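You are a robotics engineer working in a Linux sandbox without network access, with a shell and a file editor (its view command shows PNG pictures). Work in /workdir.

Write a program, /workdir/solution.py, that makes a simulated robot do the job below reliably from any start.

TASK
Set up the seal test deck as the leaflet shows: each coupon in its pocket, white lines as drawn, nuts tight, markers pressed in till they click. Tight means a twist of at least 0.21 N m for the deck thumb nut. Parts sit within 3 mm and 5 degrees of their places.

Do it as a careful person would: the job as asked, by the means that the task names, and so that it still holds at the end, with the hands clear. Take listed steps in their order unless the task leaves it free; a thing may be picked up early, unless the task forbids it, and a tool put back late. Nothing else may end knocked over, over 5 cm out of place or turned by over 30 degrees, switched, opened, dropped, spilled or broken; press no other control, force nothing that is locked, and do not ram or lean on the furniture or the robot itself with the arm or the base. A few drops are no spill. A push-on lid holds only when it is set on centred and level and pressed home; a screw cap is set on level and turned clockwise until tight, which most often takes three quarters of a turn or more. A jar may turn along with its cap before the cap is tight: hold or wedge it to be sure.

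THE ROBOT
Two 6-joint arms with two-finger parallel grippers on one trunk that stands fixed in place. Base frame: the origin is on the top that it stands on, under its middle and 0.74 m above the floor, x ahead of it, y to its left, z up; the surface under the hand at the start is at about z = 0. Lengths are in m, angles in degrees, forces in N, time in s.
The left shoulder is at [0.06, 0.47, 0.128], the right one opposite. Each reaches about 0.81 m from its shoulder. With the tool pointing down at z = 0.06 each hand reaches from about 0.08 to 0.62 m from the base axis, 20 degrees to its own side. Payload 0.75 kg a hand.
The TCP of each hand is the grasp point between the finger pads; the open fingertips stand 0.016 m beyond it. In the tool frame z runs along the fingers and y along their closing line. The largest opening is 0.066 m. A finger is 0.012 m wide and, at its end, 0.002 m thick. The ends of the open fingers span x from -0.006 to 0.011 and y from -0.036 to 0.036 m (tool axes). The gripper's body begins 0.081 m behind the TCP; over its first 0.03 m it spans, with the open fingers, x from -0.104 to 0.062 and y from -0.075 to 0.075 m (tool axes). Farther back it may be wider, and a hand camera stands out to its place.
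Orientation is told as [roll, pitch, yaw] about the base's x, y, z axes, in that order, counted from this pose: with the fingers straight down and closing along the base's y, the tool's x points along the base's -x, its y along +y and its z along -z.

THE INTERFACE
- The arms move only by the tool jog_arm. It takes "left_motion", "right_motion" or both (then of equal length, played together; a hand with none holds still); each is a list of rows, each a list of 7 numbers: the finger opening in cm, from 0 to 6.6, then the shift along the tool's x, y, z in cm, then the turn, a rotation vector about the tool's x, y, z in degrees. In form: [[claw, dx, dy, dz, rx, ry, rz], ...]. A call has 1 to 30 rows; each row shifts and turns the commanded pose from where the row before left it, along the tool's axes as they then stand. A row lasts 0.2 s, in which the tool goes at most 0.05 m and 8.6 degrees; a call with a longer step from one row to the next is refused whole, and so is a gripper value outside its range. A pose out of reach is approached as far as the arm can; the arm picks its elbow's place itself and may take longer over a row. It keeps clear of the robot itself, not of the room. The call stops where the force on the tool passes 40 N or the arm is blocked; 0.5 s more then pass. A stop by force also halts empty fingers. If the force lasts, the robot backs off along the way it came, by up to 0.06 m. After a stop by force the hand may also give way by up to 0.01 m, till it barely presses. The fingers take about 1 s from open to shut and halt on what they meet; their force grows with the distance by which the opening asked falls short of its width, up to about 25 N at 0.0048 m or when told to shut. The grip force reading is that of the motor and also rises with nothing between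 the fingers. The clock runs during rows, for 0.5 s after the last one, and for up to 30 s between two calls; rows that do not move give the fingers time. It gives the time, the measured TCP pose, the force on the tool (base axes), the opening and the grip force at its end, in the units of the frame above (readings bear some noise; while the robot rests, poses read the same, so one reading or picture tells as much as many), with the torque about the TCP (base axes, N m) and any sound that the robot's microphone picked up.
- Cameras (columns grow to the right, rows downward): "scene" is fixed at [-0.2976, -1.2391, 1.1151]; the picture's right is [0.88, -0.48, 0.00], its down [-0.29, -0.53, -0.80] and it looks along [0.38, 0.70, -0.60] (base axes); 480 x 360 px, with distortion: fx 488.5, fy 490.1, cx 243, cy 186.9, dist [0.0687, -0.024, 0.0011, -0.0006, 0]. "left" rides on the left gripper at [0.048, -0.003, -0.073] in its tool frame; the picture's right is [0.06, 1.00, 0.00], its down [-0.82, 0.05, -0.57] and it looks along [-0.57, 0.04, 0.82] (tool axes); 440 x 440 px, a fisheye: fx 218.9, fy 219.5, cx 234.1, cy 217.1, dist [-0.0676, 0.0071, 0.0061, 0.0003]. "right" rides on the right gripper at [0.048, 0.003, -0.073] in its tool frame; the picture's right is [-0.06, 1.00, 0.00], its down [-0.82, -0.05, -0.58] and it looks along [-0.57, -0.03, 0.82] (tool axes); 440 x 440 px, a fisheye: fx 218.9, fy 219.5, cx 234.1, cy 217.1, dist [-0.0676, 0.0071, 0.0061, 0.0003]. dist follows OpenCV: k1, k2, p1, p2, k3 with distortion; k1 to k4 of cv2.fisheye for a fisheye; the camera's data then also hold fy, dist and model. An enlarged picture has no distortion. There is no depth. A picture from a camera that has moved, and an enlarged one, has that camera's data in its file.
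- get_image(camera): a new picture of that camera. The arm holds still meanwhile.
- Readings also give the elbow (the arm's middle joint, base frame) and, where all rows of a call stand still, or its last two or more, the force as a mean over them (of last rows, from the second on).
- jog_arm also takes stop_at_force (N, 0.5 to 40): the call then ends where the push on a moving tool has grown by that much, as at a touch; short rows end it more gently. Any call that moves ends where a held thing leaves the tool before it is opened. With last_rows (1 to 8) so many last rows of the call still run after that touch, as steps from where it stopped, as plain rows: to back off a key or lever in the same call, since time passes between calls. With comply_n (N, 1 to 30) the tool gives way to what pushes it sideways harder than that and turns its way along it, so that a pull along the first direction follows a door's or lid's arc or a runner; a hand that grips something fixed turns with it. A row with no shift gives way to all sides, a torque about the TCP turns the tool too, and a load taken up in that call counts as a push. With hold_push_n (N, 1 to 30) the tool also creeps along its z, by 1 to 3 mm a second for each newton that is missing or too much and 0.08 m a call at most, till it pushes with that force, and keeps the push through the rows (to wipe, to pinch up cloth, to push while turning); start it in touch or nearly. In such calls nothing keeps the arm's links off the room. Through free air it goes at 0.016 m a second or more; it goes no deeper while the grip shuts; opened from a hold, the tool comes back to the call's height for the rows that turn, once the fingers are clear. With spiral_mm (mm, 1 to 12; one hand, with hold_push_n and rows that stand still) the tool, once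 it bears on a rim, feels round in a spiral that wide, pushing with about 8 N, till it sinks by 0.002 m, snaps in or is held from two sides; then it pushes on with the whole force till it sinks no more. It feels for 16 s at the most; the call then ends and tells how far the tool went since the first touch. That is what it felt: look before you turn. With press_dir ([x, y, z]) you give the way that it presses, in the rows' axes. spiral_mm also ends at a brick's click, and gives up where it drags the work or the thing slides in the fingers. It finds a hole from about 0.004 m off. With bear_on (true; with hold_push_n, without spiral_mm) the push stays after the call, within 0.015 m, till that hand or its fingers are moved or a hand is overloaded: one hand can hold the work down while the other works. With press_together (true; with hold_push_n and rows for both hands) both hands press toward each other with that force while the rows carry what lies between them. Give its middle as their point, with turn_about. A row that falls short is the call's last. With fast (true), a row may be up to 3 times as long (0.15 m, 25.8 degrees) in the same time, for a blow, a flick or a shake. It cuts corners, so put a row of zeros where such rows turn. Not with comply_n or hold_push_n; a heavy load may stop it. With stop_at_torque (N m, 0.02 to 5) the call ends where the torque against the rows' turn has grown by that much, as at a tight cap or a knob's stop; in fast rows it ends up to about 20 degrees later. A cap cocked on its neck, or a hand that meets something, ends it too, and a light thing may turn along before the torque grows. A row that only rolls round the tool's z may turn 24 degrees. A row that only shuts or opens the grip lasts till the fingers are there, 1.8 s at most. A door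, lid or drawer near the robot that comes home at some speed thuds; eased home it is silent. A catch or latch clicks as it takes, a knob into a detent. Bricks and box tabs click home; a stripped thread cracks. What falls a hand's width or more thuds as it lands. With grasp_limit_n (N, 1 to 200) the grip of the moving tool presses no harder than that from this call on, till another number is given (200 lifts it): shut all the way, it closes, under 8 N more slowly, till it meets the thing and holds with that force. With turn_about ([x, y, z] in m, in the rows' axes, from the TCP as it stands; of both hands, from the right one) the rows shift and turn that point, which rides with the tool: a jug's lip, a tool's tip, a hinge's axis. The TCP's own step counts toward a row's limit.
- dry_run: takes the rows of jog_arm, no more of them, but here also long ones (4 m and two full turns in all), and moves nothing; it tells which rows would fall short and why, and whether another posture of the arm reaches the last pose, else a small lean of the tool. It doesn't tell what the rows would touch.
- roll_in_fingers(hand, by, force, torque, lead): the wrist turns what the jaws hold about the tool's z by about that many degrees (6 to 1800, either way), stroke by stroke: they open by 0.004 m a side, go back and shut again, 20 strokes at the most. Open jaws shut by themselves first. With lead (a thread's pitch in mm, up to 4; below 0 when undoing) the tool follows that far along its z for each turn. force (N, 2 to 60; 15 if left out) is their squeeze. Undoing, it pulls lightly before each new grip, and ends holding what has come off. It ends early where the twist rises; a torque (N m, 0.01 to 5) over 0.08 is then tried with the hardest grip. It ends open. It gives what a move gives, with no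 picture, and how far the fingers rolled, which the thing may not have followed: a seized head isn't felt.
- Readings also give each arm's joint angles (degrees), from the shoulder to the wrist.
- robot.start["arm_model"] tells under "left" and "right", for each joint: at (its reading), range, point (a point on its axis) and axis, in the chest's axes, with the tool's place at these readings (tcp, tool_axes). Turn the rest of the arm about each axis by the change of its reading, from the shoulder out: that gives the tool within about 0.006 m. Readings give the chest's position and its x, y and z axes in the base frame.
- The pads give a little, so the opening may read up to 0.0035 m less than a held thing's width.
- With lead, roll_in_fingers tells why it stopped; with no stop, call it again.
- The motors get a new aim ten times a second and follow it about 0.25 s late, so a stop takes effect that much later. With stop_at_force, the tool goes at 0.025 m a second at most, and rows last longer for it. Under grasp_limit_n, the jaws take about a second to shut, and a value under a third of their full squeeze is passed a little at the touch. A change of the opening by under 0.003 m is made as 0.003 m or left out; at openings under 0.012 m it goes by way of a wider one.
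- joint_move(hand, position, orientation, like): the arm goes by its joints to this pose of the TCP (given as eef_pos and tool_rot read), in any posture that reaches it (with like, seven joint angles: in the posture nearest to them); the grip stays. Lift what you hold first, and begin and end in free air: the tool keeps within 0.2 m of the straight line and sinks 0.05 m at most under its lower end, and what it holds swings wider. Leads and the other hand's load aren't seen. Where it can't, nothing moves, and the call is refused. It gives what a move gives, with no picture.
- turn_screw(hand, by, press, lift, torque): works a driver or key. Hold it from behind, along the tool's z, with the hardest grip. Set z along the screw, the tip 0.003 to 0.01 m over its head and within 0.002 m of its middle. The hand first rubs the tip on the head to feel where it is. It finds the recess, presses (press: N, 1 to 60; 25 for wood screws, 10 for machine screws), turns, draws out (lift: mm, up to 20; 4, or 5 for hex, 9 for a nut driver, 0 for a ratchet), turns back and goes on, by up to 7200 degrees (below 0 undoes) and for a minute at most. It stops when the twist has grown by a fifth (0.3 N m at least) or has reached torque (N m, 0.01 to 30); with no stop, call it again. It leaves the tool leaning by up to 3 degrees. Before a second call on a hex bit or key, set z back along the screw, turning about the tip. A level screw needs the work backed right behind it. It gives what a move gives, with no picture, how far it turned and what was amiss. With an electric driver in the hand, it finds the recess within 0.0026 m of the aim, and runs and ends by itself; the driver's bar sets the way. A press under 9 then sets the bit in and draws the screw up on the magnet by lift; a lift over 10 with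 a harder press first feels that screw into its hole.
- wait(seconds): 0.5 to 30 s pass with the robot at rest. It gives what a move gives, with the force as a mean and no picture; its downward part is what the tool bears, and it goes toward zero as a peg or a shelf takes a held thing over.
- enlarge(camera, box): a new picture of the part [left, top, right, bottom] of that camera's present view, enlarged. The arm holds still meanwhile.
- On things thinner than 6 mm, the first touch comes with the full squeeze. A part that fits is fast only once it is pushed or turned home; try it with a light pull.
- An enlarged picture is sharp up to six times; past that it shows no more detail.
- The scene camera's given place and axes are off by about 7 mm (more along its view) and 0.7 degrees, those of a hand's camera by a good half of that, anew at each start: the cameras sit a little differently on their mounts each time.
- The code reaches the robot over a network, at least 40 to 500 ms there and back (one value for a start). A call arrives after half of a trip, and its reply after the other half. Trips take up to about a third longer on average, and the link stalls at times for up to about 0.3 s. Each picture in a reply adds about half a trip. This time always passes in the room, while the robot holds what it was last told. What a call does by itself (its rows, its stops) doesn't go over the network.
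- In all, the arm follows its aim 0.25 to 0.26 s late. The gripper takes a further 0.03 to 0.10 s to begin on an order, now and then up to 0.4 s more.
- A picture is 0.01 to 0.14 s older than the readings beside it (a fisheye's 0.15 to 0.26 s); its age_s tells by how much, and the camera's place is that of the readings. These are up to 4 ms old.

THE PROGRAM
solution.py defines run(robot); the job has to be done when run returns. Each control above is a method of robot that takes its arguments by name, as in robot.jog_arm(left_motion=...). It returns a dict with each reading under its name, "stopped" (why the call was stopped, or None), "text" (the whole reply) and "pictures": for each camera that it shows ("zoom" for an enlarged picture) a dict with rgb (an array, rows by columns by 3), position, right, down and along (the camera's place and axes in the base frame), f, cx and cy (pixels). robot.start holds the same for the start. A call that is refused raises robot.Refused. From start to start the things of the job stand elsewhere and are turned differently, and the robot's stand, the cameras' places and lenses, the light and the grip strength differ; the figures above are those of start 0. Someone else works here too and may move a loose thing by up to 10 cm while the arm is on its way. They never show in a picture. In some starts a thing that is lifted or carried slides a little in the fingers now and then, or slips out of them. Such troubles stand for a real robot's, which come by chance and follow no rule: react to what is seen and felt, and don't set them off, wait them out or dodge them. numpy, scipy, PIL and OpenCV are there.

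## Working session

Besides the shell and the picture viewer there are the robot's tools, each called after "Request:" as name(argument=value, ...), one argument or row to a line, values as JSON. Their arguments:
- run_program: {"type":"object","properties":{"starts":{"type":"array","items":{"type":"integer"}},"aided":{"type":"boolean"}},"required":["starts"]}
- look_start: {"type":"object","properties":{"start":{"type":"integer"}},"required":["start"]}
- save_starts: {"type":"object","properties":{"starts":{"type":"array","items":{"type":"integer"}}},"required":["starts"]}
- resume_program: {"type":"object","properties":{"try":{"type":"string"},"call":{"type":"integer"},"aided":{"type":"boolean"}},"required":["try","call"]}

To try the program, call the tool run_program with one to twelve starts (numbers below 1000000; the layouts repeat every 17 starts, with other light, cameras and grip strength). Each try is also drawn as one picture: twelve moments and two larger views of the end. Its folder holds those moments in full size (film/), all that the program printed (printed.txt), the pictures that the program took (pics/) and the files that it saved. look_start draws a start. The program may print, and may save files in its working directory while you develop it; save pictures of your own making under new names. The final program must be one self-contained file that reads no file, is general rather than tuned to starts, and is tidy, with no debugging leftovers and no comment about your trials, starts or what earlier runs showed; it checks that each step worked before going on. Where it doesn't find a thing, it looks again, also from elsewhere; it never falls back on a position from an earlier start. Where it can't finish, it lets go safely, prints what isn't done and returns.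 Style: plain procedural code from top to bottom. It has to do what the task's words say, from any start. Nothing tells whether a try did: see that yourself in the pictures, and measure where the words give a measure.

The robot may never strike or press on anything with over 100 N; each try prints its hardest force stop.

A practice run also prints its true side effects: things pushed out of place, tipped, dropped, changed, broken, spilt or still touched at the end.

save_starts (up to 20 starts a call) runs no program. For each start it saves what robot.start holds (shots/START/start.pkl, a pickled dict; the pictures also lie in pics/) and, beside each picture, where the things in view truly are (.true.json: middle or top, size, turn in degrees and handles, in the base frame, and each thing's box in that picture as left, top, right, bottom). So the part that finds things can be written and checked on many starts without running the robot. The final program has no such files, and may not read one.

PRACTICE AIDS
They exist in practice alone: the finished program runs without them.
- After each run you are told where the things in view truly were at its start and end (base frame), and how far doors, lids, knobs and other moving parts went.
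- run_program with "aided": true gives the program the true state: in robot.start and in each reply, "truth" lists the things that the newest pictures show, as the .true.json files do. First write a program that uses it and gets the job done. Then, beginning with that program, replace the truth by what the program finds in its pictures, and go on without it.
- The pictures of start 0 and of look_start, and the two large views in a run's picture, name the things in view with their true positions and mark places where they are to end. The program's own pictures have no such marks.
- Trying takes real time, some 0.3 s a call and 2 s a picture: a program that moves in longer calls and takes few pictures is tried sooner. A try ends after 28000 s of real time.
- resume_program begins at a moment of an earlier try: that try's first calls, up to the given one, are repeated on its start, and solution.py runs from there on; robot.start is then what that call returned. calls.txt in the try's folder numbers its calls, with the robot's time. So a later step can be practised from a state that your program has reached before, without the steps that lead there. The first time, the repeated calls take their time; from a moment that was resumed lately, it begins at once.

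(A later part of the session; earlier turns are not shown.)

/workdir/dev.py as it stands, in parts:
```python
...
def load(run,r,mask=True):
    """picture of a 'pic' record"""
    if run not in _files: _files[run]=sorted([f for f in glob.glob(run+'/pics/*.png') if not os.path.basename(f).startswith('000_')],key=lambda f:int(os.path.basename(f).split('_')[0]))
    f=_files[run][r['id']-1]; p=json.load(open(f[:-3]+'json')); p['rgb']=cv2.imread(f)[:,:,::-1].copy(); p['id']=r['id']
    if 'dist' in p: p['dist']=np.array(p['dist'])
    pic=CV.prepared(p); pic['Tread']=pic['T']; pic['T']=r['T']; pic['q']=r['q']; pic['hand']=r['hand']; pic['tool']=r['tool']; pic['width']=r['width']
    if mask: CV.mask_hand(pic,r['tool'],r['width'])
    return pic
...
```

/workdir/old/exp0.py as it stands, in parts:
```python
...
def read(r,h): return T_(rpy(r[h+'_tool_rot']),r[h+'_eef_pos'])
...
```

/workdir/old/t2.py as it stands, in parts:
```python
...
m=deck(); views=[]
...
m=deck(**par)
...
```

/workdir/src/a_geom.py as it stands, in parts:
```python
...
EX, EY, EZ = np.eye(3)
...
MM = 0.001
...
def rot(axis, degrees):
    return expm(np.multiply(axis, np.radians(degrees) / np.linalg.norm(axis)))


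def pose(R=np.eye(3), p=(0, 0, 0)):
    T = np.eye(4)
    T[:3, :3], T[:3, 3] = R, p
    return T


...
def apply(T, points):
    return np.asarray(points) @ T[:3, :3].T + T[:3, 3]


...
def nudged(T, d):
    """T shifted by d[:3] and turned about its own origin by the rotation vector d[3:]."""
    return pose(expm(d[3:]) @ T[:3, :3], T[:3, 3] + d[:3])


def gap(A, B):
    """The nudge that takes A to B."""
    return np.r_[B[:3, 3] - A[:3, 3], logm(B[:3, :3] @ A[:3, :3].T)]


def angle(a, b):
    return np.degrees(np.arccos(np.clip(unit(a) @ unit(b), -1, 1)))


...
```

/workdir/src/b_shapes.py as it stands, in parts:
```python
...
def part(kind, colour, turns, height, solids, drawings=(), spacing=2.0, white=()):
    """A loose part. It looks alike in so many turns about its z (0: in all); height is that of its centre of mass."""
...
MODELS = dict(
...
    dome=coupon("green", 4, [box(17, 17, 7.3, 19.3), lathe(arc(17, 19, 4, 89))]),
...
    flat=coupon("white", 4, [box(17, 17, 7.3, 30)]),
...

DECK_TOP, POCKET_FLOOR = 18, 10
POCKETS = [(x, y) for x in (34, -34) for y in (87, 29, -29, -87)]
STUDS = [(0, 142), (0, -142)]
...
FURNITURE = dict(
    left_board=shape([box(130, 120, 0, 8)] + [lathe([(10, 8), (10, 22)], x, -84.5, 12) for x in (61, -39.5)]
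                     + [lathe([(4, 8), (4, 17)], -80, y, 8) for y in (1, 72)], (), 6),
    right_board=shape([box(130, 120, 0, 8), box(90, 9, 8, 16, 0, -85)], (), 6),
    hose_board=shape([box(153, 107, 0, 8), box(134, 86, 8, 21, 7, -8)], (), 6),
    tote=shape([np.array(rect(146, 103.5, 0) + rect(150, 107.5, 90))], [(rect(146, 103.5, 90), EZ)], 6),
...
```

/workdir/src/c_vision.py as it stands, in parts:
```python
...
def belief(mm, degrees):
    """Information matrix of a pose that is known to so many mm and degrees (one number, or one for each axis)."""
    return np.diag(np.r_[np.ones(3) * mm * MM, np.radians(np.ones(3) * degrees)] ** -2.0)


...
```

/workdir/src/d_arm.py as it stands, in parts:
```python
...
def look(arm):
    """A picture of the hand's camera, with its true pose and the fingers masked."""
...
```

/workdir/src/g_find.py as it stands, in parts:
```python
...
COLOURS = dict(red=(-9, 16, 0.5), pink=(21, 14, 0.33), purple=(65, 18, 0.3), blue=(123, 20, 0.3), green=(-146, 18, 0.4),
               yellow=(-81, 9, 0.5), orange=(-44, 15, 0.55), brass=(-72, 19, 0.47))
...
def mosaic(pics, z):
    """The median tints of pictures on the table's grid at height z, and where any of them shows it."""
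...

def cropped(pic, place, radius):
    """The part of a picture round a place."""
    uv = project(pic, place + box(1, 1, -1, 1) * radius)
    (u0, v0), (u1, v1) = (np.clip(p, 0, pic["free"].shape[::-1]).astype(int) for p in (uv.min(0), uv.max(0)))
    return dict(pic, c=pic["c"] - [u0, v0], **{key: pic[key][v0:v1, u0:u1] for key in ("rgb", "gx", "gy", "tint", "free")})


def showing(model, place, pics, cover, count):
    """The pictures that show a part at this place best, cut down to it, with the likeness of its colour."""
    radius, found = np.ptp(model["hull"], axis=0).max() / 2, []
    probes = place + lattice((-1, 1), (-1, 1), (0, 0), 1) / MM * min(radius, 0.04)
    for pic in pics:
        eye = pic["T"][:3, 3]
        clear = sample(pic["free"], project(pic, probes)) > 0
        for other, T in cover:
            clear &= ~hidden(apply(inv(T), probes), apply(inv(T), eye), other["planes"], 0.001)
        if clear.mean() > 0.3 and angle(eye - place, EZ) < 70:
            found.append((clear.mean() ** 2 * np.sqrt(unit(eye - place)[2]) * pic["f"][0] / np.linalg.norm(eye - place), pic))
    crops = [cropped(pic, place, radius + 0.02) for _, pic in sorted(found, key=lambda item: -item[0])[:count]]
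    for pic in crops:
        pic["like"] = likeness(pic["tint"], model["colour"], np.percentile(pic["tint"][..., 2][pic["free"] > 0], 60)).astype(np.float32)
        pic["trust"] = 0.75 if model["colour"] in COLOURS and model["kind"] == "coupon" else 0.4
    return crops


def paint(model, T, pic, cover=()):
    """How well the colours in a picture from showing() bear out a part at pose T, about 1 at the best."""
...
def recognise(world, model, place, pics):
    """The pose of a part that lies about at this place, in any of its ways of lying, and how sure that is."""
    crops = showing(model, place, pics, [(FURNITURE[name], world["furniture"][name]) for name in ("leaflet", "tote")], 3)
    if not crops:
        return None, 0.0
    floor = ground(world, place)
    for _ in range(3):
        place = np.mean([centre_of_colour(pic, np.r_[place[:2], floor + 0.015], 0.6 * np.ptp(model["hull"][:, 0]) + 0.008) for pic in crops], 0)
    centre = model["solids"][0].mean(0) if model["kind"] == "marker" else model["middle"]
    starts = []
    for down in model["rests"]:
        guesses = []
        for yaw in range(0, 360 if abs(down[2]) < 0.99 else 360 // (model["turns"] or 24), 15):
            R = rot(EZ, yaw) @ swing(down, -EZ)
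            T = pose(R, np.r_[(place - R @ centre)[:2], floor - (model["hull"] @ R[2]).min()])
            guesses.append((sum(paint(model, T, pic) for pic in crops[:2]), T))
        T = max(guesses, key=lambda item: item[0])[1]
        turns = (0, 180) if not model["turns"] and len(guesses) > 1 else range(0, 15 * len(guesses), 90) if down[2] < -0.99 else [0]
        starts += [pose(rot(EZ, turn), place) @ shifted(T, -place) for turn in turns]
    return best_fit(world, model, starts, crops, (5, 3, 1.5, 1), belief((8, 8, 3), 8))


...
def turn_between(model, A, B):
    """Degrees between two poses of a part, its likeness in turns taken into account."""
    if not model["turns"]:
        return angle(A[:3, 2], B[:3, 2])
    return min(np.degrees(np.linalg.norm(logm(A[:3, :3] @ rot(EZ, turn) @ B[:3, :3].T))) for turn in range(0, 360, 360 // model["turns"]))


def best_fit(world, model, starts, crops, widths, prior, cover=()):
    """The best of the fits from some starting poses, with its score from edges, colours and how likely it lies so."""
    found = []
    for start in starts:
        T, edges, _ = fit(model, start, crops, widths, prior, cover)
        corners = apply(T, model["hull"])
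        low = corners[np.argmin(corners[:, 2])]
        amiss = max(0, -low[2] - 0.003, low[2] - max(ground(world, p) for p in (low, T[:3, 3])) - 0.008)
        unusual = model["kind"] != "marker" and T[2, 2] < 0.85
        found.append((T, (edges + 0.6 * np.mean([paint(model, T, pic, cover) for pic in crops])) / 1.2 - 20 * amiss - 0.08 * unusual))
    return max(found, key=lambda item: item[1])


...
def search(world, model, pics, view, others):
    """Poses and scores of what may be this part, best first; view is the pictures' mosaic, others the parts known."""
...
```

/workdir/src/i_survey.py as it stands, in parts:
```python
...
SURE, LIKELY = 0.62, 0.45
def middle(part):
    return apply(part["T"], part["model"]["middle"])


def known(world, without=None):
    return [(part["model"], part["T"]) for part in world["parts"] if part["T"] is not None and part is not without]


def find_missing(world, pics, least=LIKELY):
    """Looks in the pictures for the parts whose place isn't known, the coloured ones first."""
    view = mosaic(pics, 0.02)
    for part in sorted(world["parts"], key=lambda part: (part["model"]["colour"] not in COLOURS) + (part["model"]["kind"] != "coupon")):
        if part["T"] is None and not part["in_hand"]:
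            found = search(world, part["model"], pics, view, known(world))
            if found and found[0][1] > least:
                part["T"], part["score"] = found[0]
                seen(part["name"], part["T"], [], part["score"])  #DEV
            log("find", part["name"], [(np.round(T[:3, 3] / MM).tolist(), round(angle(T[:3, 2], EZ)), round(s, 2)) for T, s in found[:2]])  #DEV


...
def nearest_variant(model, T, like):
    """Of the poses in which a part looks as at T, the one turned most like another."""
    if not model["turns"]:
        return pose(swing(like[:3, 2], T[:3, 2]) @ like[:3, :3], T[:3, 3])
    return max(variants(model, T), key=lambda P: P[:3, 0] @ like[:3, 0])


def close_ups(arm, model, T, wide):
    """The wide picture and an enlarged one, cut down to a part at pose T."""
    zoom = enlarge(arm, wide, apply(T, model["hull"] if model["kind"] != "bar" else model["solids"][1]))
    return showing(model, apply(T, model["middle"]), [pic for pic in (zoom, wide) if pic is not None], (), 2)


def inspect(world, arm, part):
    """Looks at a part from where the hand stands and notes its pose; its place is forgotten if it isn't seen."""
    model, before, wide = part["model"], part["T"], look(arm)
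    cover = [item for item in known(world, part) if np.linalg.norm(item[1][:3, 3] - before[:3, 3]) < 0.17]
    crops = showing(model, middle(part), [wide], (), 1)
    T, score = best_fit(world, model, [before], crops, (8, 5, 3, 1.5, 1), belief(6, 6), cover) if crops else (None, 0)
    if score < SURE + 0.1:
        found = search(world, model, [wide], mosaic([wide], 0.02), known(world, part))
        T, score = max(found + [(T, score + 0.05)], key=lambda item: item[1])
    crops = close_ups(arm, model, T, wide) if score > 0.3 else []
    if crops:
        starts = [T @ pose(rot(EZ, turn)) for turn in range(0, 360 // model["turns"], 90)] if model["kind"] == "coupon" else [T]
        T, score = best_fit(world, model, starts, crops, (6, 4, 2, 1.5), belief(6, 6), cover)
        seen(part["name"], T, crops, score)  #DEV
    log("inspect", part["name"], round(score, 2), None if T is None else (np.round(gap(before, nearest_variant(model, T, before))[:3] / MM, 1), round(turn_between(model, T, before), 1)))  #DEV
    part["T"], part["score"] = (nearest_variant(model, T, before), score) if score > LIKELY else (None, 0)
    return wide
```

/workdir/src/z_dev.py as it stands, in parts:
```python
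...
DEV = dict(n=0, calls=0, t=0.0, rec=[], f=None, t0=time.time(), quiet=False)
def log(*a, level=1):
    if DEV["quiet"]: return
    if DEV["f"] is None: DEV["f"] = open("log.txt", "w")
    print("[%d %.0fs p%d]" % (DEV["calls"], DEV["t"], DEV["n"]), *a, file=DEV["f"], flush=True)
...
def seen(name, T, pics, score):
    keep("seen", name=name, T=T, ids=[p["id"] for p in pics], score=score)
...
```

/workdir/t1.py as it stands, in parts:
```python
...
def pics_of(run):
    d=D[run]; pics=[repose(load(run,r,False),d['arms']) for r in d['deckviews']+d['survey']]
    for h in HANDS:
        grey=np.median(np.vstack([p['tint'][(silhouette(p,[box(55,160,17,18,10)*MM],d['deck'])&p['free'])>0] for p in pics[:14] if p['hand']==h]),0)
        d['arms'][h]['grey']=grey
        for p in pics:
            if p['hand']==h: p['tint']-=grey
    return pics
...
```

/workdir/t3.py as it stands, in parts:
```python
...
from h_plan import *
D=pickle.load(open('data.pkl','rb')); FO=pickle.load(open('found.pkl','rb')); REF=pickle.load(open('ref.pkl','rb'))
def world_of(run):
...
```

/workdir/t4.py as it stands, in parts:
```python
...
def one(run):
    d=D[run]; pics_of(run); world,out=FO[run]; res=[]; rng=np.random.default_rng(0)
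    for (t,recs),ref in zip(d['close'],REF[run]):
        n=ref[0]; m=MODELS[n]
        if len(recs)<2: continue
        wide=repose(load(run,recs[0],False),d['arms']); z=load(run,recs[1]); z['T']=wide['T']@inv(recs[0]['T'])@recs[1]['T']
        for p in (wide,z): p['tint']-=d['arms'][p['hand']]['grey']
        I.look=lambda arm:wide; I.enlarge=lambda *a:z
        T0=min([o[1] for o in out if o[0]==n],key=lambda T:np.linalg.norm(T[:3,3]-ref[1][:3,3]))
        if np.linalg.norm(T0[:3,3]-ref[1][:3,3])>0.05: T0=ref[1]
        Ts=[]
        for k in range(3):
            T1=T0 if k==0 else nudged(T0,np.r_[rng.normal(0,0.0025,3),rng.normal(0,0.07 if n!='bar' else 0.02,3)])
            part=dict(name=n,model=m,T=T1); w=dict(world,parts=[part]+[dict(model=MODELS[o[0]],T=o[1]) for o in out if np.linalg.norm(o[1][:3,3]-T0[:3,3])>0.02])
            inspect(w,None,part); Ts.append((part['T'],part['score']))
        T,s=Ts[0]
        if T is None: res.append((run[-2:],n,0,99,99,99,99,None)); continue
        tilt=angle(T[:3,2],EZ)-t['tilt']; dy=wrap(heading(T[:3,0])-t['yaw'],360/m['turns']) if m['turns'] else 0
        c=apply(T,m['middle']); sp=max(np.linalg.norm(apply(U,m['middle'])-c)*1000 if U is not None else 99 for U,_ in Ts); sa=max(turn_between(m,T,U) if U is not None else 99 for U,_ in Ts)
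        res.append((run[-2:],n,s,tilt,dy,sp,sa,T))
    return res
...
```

View /workdir/v/a.png

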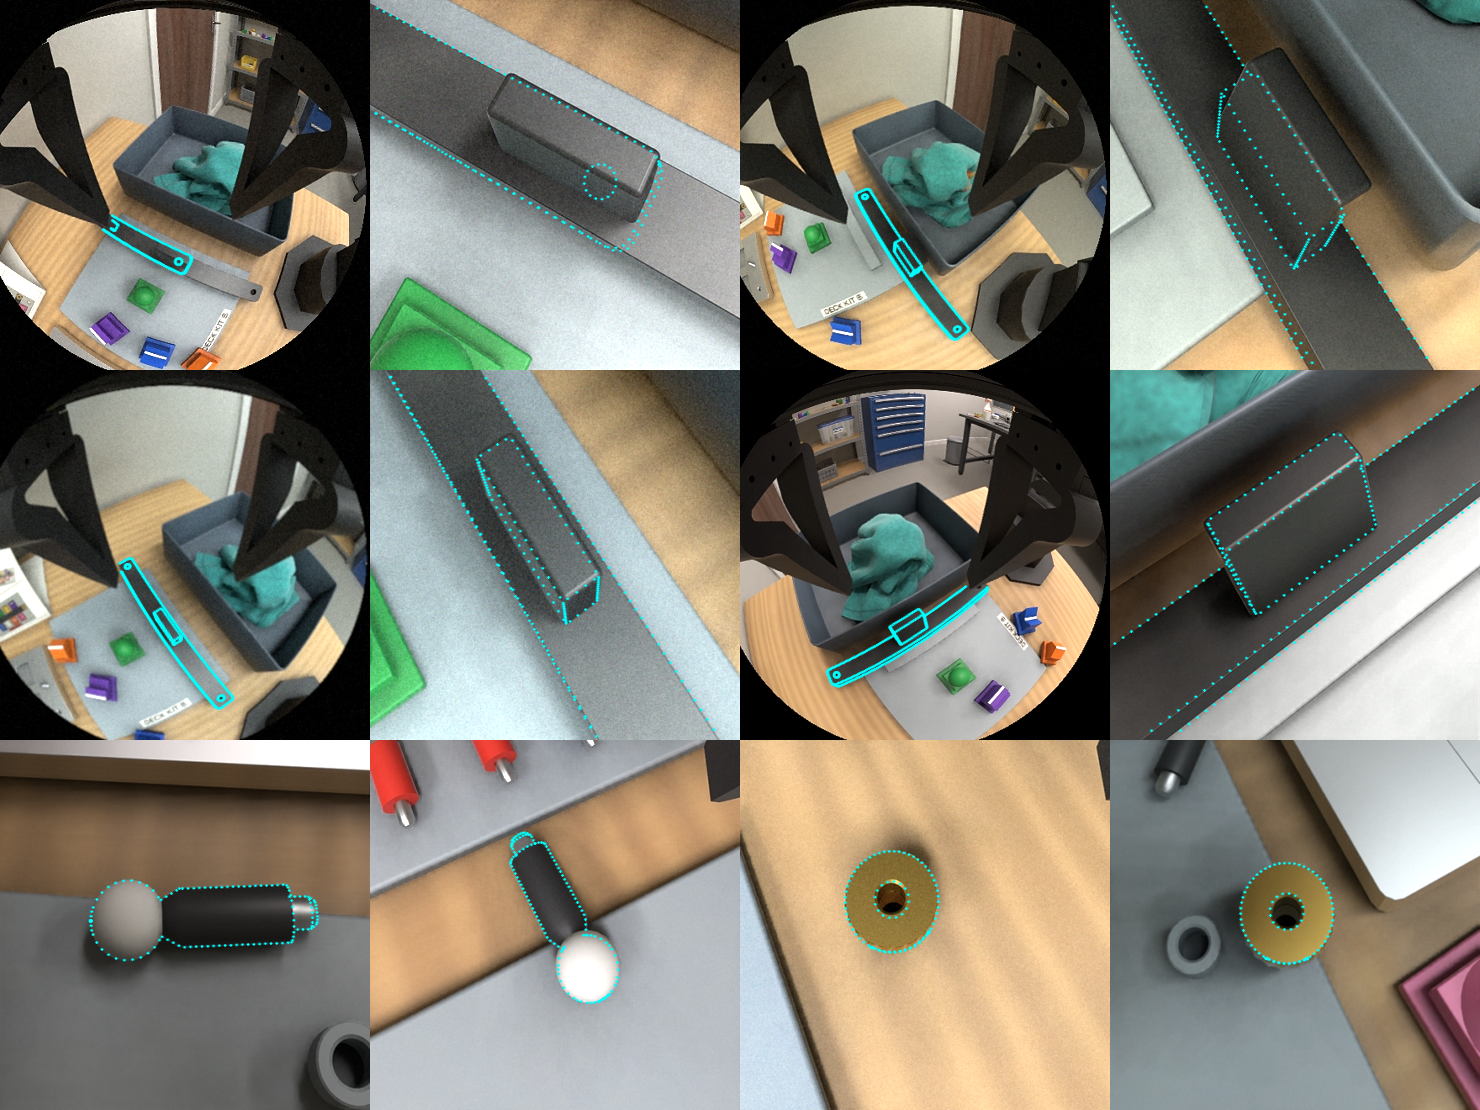

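```bash
cd /workdir && python3 - <<'E'
import pickle
D=pickle.load(open('data.pkl','rb'))
for k in ('nut','marker','bar'): print(k,[t['tilt'] for d in D.values() for t in d['things'] if t['name'].endswith(k)])
s=open('src/b_shapes.py').read()
s=s.replace('''
DECK_TOP, POCKET_FLOOR''','''for edge in MODELS["bar"]["edges"]:
    edge[13] *= 0.3 if abs(edge[3]) > 0.99 and edge[2] < 0.0125 else 2

DECK_TOP, POCKET_FLOOR''')
open('src/b_shapes.py','w').write(s)
s=open('src/g_find.py').read()
s=s.replace('''        pic["trust"] = 0.75 if model["colour"] in COLOURS and model["kind"] == "coupon" else 0.4
''','''        pic["trust"] = dict(coupon=0.75 if model["colour"] in COLOURS else 0.4, nut=0.4, marker=0.4, bar=0.15)[model["kind"]]
''')
s=s.replace('''        found.append((T, (edges + 0.6 * np.mean([paint(model, T, pic, cover) for pic in crops])) / 1.2 - 20 * amiss - 0.08 * unusual))
''','''        colour = np.mean([paint(model, T, pic, cover) for pic in crops])
        score = 1.2 * edges + 0.15 * colour if model["kind"] == "bar" else 0.83 * edges + 0.5 * colour
        found.append((T, score - 20 * amiss - 0.08 * unusual))
''')
open('src/g_find.py','w').write(s)

s=open('src/i_survey.py').read()
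s=s.replace('''                part["T"], part["score"] = found[0]
''','''                part["T"], part["score"] = found[0]
                part["pics"] = showing(part["model"], middle(part), pics, tall_things(world), 4)
''')
a=s.index('def inspect')
s=s[:a]+'''def inspect(world, arm, part):
    """Looks at a part from where the hand stands and notes its pose; its place is forgotten if it isn't seen."""
    model, before, wide = part["model"], part["T"], look(arm)
    cover = [item for item in known(world, part) if np.linalg.norm(item[1][:3, 3] - before[:3, 3]) < 0.17]
    crops = showing(model, middle(part), [wide], (), 1)
    T, score = best_fit(world, model, [before], crops, (8, 5, 3, 1.5, 1), belief(6, 6), cover) if crops else (None, 0)
    if score < 0.75:
        found = search(world, model, [wide], mosaic([wide], 0.02), known(world, part))
        T, score = max(found + [(T, score + 0.08)], key=lambda item: item[1])
    crops = close_ups(arm, model, T, wide) if score > 0.3 else []
    if crops:
        if np.linalg.norm(apply(T, model["middle"]) - middle(part)) > 0.008:
            part["pics"] = []
        part["pics"] = crops[-1:] + part["pics"][:4]
        starts, prior = [T], belief(6, 6)
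        if model["kind"] == "coupon":
            starts = [T @ pose(rot(EZ, turn)) for turn in range(0, 360 // model["turns"], 90)]
        elif len(part["pics"]) > 1:
            tilted = [nudged(T, np.r_[0, 0, 0, 0.15 * axis]) for axis in (0 * EZ, EX, -EX, EY, -EY)]
            starts, prior = [best_fit(world, model, tilted, part["pics"], (4, 2, 1), belief(6, 10), cover)[0]], belief(4, 0.1)
        T, score = best_fit(world, model, starts, crops, (6, 4, 2, 1.5), prior, cover)
        seen(part["name"], T, crops, score)  #DEV
    log("inspect", part["name"], round(score, 2), None if T is None else (np.round(gap(before, nearest_variant(model, T, before))[:3] / MM, 1), "turned %.1f tilt %.1f" % (turn_between(model, T, before), angle(T[:3, 2], EZ))))  #DEV
    part["T"], part["score"] = (nearest_variant(model, T, before), score) if score > LIKELY else (None, 0)
    return wide
'''
open('src/i_survey.py','w').write(s)
s=open('src/g_find.py').read()
s=s.replace('''[(FURNITURE[name], world["furniture"][name]) for name in ("leaflet", "tote")]''','tall_things(world)')
s=s.replace('''def cropped(''','''def tall_things(world):
    return [(FURNITURE[name], world["furniture"][name]) for name in ("leaflet", "tote")]


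def cropped(''')
open('src/g_find.py','w').write(s)
s=open('t4.py').read()
s=s.replace("d=D[run]; pics_of(run);","d=D[run]; SP=pics_of(run);").replace("part=dict(name=n,model=m,T=T1);","part=dict(name=n,model=m,T=T1,pics=showing(m,apply(T0,m['middle']),SP,tall_things(world),4));")
open('t4.py','w').write(s)
E
export OMP_NUM_THREADS=1 OPENBLAS_NUM_THREADS=1; python3 t2.py | cut -c1-230; python3 t4.py | tail -3
```

```text
nut [180, 0, 0, 0, 0, 0, 0, 0, 0, 0, 0, 0, 0, 0, 0, 0, 0, 0, 0, 69, 0, 0, 0, 0, 0, 0, 0, 69, 0, 0, 0, 0, 0, 0]
marker [87, 87, 75, 84, 87, 87, 87, 87, 87, 87, 75, 87, 87, 87, 87, 90, 78, 87, 87, 101, 87, 87, 87, 87, 72, 87, 87, 87, 87, 87, 87, 87, 87, 87]
bar [0, 0, 0, 0, 0, 0, 0, 0, 0, 0, 21, 0, 0, 18, 0, 0, 0]
17 tote [1. 2.] ramp 1.01 dome 0.95 barr 0.99 step 1.04 groo 1.06 ridg 0.92 cone 0.95 flat 0.99 (0.73) bar 0.85 nut 0.76 nut 0.59 mark 0.95 mark 0.73 9s
18 tote [ 1. -3.] ramp 1.05 dome 0.95 barr 0.99 step 1.03 groo 0.94 ridg 0.89 cone 0.95 flat 0.77 bar 0.66 !1mm,15d nut 0.64 nut 0.61 mark 0.93 mark 0.87 (0.46) 9s
20 tote [-9.  1.] ramp 0.84 dome 0.94 barr 0.95 step 0.97 groo 1.00 ridg 0.87 cone 0.80 flat 0.88 bar 0.79 nut 1.03 nut 0.90 mark 0.84 mark 0.78 8s
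19 tote [-7.  0.] ramp 1.01 dome 0.89 barr 0.92 step 0.97 groo 0.86 ridg 0.82 cone 0.82 flat 0.90 bar 0.76 nut 0.82 nut 0.80 mark 0.89 mark 0.80 9s
22 tote [-5. -5.] ramp 0.85 dome 0.92 barr 1.00 step 0.99 groo 1.00 ridg 0.90 cone 0.94 flat 0.85 bar 0.80 nut 0.96 nut 0.80 mark 0.83 mark 0.81 8s
21 tote [-2.  6.] ramp 0.96 dome 0.85 barr 0.87 step 1.03 groo 0.80 ridg 0.89 cone 0.74 flat 0.80 bar 0.71 nut 0.91 nut 0.87 mark 0.92 mark 0.88 9s
23 ramp 0.95 dome 0.87 barr 0.97 step 0.99 groo 0.94 ridg 0.86 cone 0.74 !6mm,14d flat 0.88 bar 0.84 (0.54) nut 0.84 nut 0.79 mark 0.84 mark 0.52 !421mm,81d (0.47) 8s
24 tote [-1.  4.] ramp 1.03 dome 0.97 barr 0.91 step 0.97 groo 0.99 ridg 0.98 cone 0.88 flat 0.94 bar 0.83 nut 0.75 nut 0.70 mark 0.83 mark 0.77 8s
25 tote [ 2. -0.] ramp 0.86 dome 0.84 barr 0.94 step 0.96 groo 0.87 ridg 0.89 cone 1.00 flat 0.97 (0.48) bar 0.72 nut 0.99 nut 0.62 (0.46) mark 0.83 !16mm,169d mark 0.82 9s
26 tote [-6.  3.] ramp 1.05 dome 0.88 barr 0.97 step 0.88 groo 0.94 ridg 0.85 cone 0.94 flat 0.91 bar 0.73 nut 0.84 nut 0.79 mark 0.84 mark 0.77 9s
27 tote [6. 2.] ramp 1.02 dome 0.98 barr 0.98 step 0.92 groo 0.95 ridg 0.94 cone 0.95 flat 0.98 bar 0.77 !1mm,15d nut 0.92 nut 0.91 mark 0.88 mark 0.84 9s
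28 tote [7. 1.] ramp 0.95 dome 0.89 barr 0.91 step 0.94 groo 1.00 ridg 0.93 cone 0.95 flat 0.84 bar 0.79 nut 0.92 nut 0.90 mark 0.86 mark 0.85 9s
29 tote [-5.  2.] ramp 1.00 dome 0.90 barr 0.96 step 1.04 groo 0.89 ridg 0.89 cone 0.93 flat 0.77 (0.67) bar 0.75 nut 0.94 nut 0.81 mark 0.90 mark 0.75 !1mm,15d 9s
30 tote [-3. -1.] ramp 0.97 dome 0.97 barr 0.93 step 0.98 groo 0.96 ridg 0.94 cone 0.92 flat 0.89 bar 0.79 !9mm,23d nut 1.01 nut 0.56 !6mm,121d mark 0.88 mark 0.78 8s
31 tote [-2.  4.] ramp 1.00 dome 0.93 barr 0.94 step 0.96 groo 0.94 ridg 0.93 cone 0.81 flat 0.83 bar 0.77 nut 1.00 nut 0.78 !3mm,12d mark 0.84 mark 0.76 9s
32 tote [4. 3.] ramp 0.97 dome 0.86 barr 0.93 step 0.90 groo 0.86 ridg 0.88 cone 0.90 flat 0.83 bar 0.71 nut 0.84 nut 0.57 mark 0.85 mark 0.71 (0.71) 8s
33 tote [7. 9.] ramp 0.85 dome 0.90 barr 0.90 step 0.90 groo 0.86 ridg 0.93 cone 0.93 flat 0.95 bar 0.71 nut 0.87 nut 0.85 mark 0.84 mark 0.72 9s
    nut score min 0.84 med 1.05  tilt rms 3.6 yaw rms 0.0 spread mm 0.2 deg 1.0 [('21', 1.1, 4.5, 0.0, 0.3, 0.5), ('23', 1.0, 7.9, 0.0, 0.1, 0.7), ('27', 1.0, 4.3, 0.0, 0.2, 1.3), ('28', 1.0, 4.5, 0.0, 0.3, 0.5), ('29', 1.0, 10.9, 0.0, 0.3, 0.9)]
 marker score min 0.67 med 0.93  tilt rms 3.1 yaw rms 0.0 spread mm 1.6 deg 2.5 [('17', 1.0, -5.0, 0.0, 4.0, 7.3), ('18', 1.0, -3.7, 0.0, 2.2, 4.3), ('23', 0.7, -4.3, 0.0, 0.2, 0.1), ('24', 1.0, -0.2, 0.0, 1.5, 5.0), ('25', 0.8, -5.5, 0.0, 0.8, 2.4)]
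    bar score min 0.66 med 0.83  tilt rms 2.7 yaw rms 0.5 spread mm 0.1 deg 0.0 [('18', 0.8, 14.2, -0.5, 0.0, 0.0)]
```

```bash
cd /workdir && wc -l src/*.py && cat mk.sh && cat src/a_geom.py src/z_dev.py src/b_shapes.py
```

```text
   81 src/a_geom.py
  137 src/b_shapes.py
  178 src/c_vision.py
  164 src/d_arm.py
   88 src/e_ways.py
  156 src/f_calib.py
  213 src/g_find.py
  127 src/h_plan.py
   78 src/i_survey.py
  156 src/j_move.py
   36 src/k_main.py
   55 src/x_collect.py
   23 src/x_sysid.py
   33 src/z_dev.py
 1525 total
#!/bin/bash
cd /workdir && python3 build.py solution.py a_geom z_dev b_shapes c_vision d_arm e_ways f_calib g_find h_plan i_survey j_move "$@" && python3 -c "import solution"
import cv2
import numpy as np
from scipy.spatial import ConvexHull
from scipy.spatial.transform import Rotation

HANDS = ("left", "right")
EX, EY, EZ = np.eye(3)
TOOL_DOWN = np.diag([-1.0, 1.0, -1.0])
MM = 0.001


# ---------------------------------------------------------------- poses

def unit(v):
    v = np.asarray(v, float)
    return v / np.maximum(np.linalg.norm(v, axis=-1, keepdims=True), 1e-12)


def expm(w):
    return cv2.Rodrigues(np.asarray(w, float).reshape(3, 1))[0]


def logm(R):
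    return cv2.Rodrigues(np.ascontiguousarray(R))[0].ravel()


def rot(axis, degrees):
    return expm(np.multiply(axis, np.radians(degrees) / np.linalg.norm(axis)))


def pose(R=np.eye(3), p=(0, 0, 0)):
    T = np.eye(4)
    T[:3, :3], T[:3, 3] = R, p
    return T


def inv(T):
    return pose(T[:3, :3].T, -T[:3, :3].T @ T[:3, 3])


def apply(T, points):
    return np.asarray(points) @ T[:3, :3].T + T[:3, 3]


def shifted(T, d):
    return pose(T[:3, :3], T[:3, 3] + d)


def nudged(T, d):
    """T shifted by d[:3] and turned about its own origin by the rotation vector d[3:]."""
    return pose(expm(d[3:]) @ T[:3, :3], T[:3, 3] + d[:3])


def gap(A, B):
    """The nudge that takes A to B."""
    return np.r_[B[:3, 3] - A[:3, 3], logm(B[:3, :3] @ A[:3, :3].T)]


def angle(a, b):
    return np.degrees(np.arccos(np.clip(unit(a) @ unit(b), -1, 1)))


def swing(a, b):
    """The smallest rotation that takes direction a to direction b."""
    axis = np.cross(a, b)
    if np.linalg.norm(axis) < 1e-9:
        axis = np.cross(a, [0.3, 0.5, 0.8])
    return rot(axis, angle(a, b))


def heading(v):
    return np.degrees(np.arctan2(v[1], v[0]))


def wrap(degrees, period=360):
    return (degrees + period / 2) % period - period / 2


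def tool_axes(yaw, lean=0.0):
    """Fingers down with the camera looking toward yaw; a positive lean points them that way too."""
    return rot(EZ, yaw) @ rot(EY, -lean) @ TOOL_DOWN
from a_geom import *
import pickle, time
DEV = dict(n=0, calls=0, t=0.0, rec=[], f=None, t0=time.time(), quiet=False)
def log(*a, level=1):
    if DEV["quiet"]: return
    if DEV["f"] is None: DEV["f"] = open("log.txt", "w")
    print("[%d %.0fs p%d]" % (DEV["calls"], DEV["t"], DEV["n"]), *a, file=DEV["f"], flush=True)
def remarks(reply):
    return [l for l in reply["text"].split("\n") if not l.startswith(("t:", "left_", "right_", "chest", "left joints", "right joints"))]
def keep(kind, **k):
    if DEV["quiet"]: return
    with open("rec.pkl", "ab") as f: pickle.dump(dict(kind=kind, n=DEV["n"], call=DEV["calls"], **k), f)
def tag(pic, arm):
    keep("pic", id=pic["id"], hand=arm["hand"], T=pic["T"], q=pic["q"], tool=tool(arm), width=arm["width"], f=pic["f"], c=pic["c"], k=pic["k"])
def seen(name, T, pics, score):
    keep("seen", name=name, T=T, ids=[p["id"] for p in pics], score=score)
class Spy:
    def __init__(self, robot):
        self.r, self.start, self.Refused = robot, robot.start, robot.Refused
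    def __getattr__(self, name):
        def call(**k):
            reply = getattr(self.r, name)(**k)
            DEV["calls"] += 1
            DEV["t"] = reply.get("t", DEV["t"])
            for p in (reply.get("pictures") or {}).values():
                DEV["n"] += 1
                p["id"] = DEV["n"]
            if name not in ("get_image", "enlarge"):
                keep("call", name=name, args=k, reply={a: b for a, b in reply.items() if a != "pictures"})
                if name != "dry_run" and remarks(reply): log("   >", name, remarks(reply))
            elif reply.get("truth"): keep("truth", truth=reply["truth"])
            return reply
        return call
from z_dev import *
# ---------------------------------------------------------------- shapes (mm)

def prism(outline, z0, z1):
    return np.array([(x, y, z) for x, y in outline for z in (z0, z1)], float)


def rect(hx, hy, z, x=0, y=0):
    return [(x - hx, y - hy, z), (x + hx, y - hy, z), (x + hx, y + hy, z), (x - hx, y + hy, z)]


def box(hx, hy, z0, z1, x=0, y=0):
    return np.array(rect(hx, hy, z0, x, y) + rect(hx, hy, z1, x, y), float)


def extrude(profile, half):
    return np.array([(x, y, z) for x, z in profile for y in (-half, half)], float)


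def lathe(profile, x=0, y=0, n=28):
    a = np.arange(n) * 2 * np.pi / n
    return np.vstack([np.c_[x + r * np.cos(a), y + r * np.sin(a), np.full(n, z)] for r, z in profile])


def arc(r, z, first, last, n=9):
    return [(r * np.cos(a), z + r * np.sin(a)) for a in np.radians(np.linspace(first, last, n))]


def rounded(hx, hy, r):
    return [(sx * (hx - r) + x, sy * (hy - r) + y)
            for k, (sx, sy) in enumerate([(1, 1), (-1, 1), (-1, -1), (1, -1)]) for x, y in arc(r, 0, 90 * k, 90 * k + 90, 5)]


def strokes(a, b, n1, n2, sharp, spacing):
    """Samples of one edge: place, direction, the normals of its two faces, whether it is a crease, weight."""
    length = np.linalg.norm(b - a)
    n = max(1, int(round(length / spacing)))
    places = a + (np.arange(n)[:, None] + 0.5) / n * (b - a)
    return np.c_[places * MM, np.tile(np.r_[unit(b - a), n1, n2, sharp, length / n / spacing], (n, 1))]


def shape(solids, drawings=(), spacing=2.0, **more):
    """A model made of convex solids (lists of corners) and of closed lines drawn on them (corners, normal)."""
    edges, planes = [], []
    for corners in solids:
        hull = ConvexHull(corners)
        planes.append(np.unique(np.round(hull.equations, 6), axis=0) * [1, 1, 1, MM])
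        for i, j in zip(*np.nonzero(hull.neighbors > np.arange(len(hull.neighbors))[:, None])):
            n1, n2 = hull.equations[i, :3], hull.equations[hull.neighbors[i, j], :3]
            if n1 @ n2 < 0.99999:
                edges.append(strokes(*corners[np.delete(hull.simplices[i], j)], n1, n2, n1 @ n2 < 0.88, spacing))
    for corners, normal in drawings:
        corners = np.array(corners, float)
        edges += [strokes(a, b, normal, normal, True, spacing) for a, b in zip(corners, np.roll(corners, 1, 0))]
    return dict(edges=np.vstack(edges), planes=planes, solids=[s * MM for s in solids], **more)


def resting_normals(corners, middle, turns):
    """The directions that point down when a thing lies on a face of its hull, one for each way of lying."""
    eq = ConvexHull(corners).equations
    heights = -(eq[:, :3] @ middle + eq[:, 3])
    feet = middle + eq[:, :3] * heights[:, None]
    found = []
    for k in np.argsort(heights):
        like = [rot(EZ, turn) @ eq[k, :3] for turn in np.arange(0, 360, 360 / (turns or 24))]
        if (eq[:, :3] @ feet[k] + eq[:, 3]).max() < 0.01 and all(angle(a, b) > 30 for a in like for b in found):
            found.append(eq[k, :3])
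    return found


def part(kind, colour, turns, height, solids, drawings=(), spacing=2.0, white=()):
    """A loose part. It looks alike in so many turns about its z (0: in all); height is that of its centre of mass."""
    corners = np.vstack(solids)
    return shape(solids, drawings, spacing, kind=kind, colour=colour, turns=turns, middle=EZ * height * MM,
                 hull=corners[ConvexHull(corners).vertices] * MM, white=np.reshape(white, (-1, 3)) * MM,
                 lines=[np.array(corners) * MM for corners, _ in drawings if kind == "coupon"] + [s * MM for s in solids[2:] if kind == "marker"],
                 rests=resting_normals(corners, EZ * height, turns))


def coupon(colour, turns, body, line=None):
    """A coupon; line gives x and z of both sides of its white line."""
    solids = [box(23, 23, 0.3, 7.3)] + body
    if line is None:
        return part("coupon", colour, turns, 13, solids)
    x0, z0, x1, z1 = line
    outline = [(x0, -17, z0), (x1, -17, z1), (x1, 17, z1), (x0, 17, z0)]
    return part("coupon", colour, turns, 14, solids, [(outline, unit([z0 - z1, 0, x1 - x0]))],
                white=[((x0 + x1) / 2, y, (z0 + z1) / 2) for y in range(-14, 15, 4)])


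def upright(profile):
    return extrude([(-17, 7.3), (17, 7.3)] + profile, 17)


def ring(r, z, normal, x=0, y=0):
    return lathe([(r, z)], x, y, 16), normal


MODELS = dict(
    ramp=coupon("red", 1, [upright([(17, 39.6), (-17, 19.75)])], (12.5, 37.4, 16.5, 39.7)),
    dome=coupon("green", 4, [box(17, 17, 7.3, 19.3), lathe(arc(17, 19, 4, 89))]),
    barrel=coupon("yellow", 2, [upright(arc(17, 20, 0, 180, 15))], (-2.25, 37.3, 2.25, 37.3)),
    step=coupon("purple", 1, [box(17, 17, 7.3, 23.6), box(8.5, 17, 23.6, 38, 8.5)], (11.5, 38.3, 16.25, 38.3)),
    flat=coupon("white", 4, [box(17, 17, 7.3, 30)]),
    groove=coupon("blue", 2, [extrude([(0, 7.3), (x, 7.3), (x, 36), (0, 22)], 17) for x in (17, -17)],
                  (-2.2, 24.3, 2.2, 24.3)),
    ridge=coupon("orange", 2, [upright([(17, 24), (0, 38), (-17, 24)])], (-2.2, 38.4, 2.2, 38.4)),
    cone=coupon("pink", 4, [box(17, 17, 7.3, 19.5), lathe([(17, 19.5), (3, 38)])]),
    nut=part("nut", "brass", 0, 18, [lathe([(8.1, 0), (8.1, 16)]), lathe([(14.1, 16), (14.1, 27)])],
             [ring(4.3, 26.2, EZ), ring(5.2, 27, EZ), ring(4.3, 0.8, -EZ), ring(5.2, 0, -EZ)], 1.5),
    marker=part("marker", "black", 0, 30, [lathe([(7, 7), (7, 35), (3.3, 42)]), lathe([(3, 0), (4, 1.5), (4, 7)], n=20),
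                                           lathe(arc(9.5, 48.5, -89, 89, 15))], (), 1.5, box(3, 3, 46, 52)),
    bar=part("bar", "black", 2, 11, [prism(rounded(157, 15, 6), 0, 12), box(24, 6, 12, 54)],
             [ring(5, 12, EZ, x) for x in (142, -142)], 3.0))
for edge in MODELS["bar"]["edges"]:
    edge[13] *= 0.3 if abs(edge[3]) > 0.99 and edge[2] < 0.0125 else 2

DECK_TOP, POCKET_FLOOR = 18, 10
POCKETS = [(x, y) for x in (34, -34) for y in (87, 29, -29, -87)]
STUDS = [(0, 142), (0, -142)]
MARKER_HOLES = [(54, 142), (-54, -142)]
LABEL_X = -69
DECK = shape([prism(rounded(78, 165, 6.5), 0, 17.7)] + [lathe([(4, 18), (4, 40), (3, 41)], x, y, 16) for x, y in STUDS],
             [(rect(6, 55, 18.3, LABEL_X), EZ)]
             + [(rect(h, h, z, x, y), EZ) for x, y in POCKETS for h, z in ((24.6, DECK_TOP), (23.4, 16.8), (23.4, POCKET_FLOOR))]
             + [ring(r, z, EZ, x, y) for x, y in MARKER_HOLES for r, z in ((5.5, DECK_TOP), (4.5, 17))], 3.0, kind="deck")

FURNITURE = dict(
    left_board=shape([box(130, 120, 0, 8)] + [lathe([(10, 8), (10, 22)], x, -84.5, 12) for x in (61, -39.5)]
                     + [lathe([(4, 8), (4, 17)], -80, y, 8) for y in (1, 72)], (), 6),
    right_board=shape([box(130, 120, 0, 8), box(90, 9, 8, 16, 0, -85)], (), 6),
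    hose_board=shape([box(153, 107, 0, 8), box(134, 86, 8, 21, 7, -8)], (), 6),
    tote=shape([np.array(rect(146, 103.5, 0) + rect(150, 107.5, 90))], [(rect(146, 103.5, 90), EZ)], 6),
    leaflet=shape([np.array(rect(96.5, 210, 0) + rect(1, 210, 265))], (), 6))

# A finger in the tool frame, section by section: z, least and greatest x, inner and outer face from half the opening.
FINGER = np.array([[16, -1.5, 8.4, 0, 1.4], [-35.15, -19.4, 18.9, 4.84, 23.1], [-46, -30, 30, 5, 32], [-68, -22, 22, 0, 34]])
```

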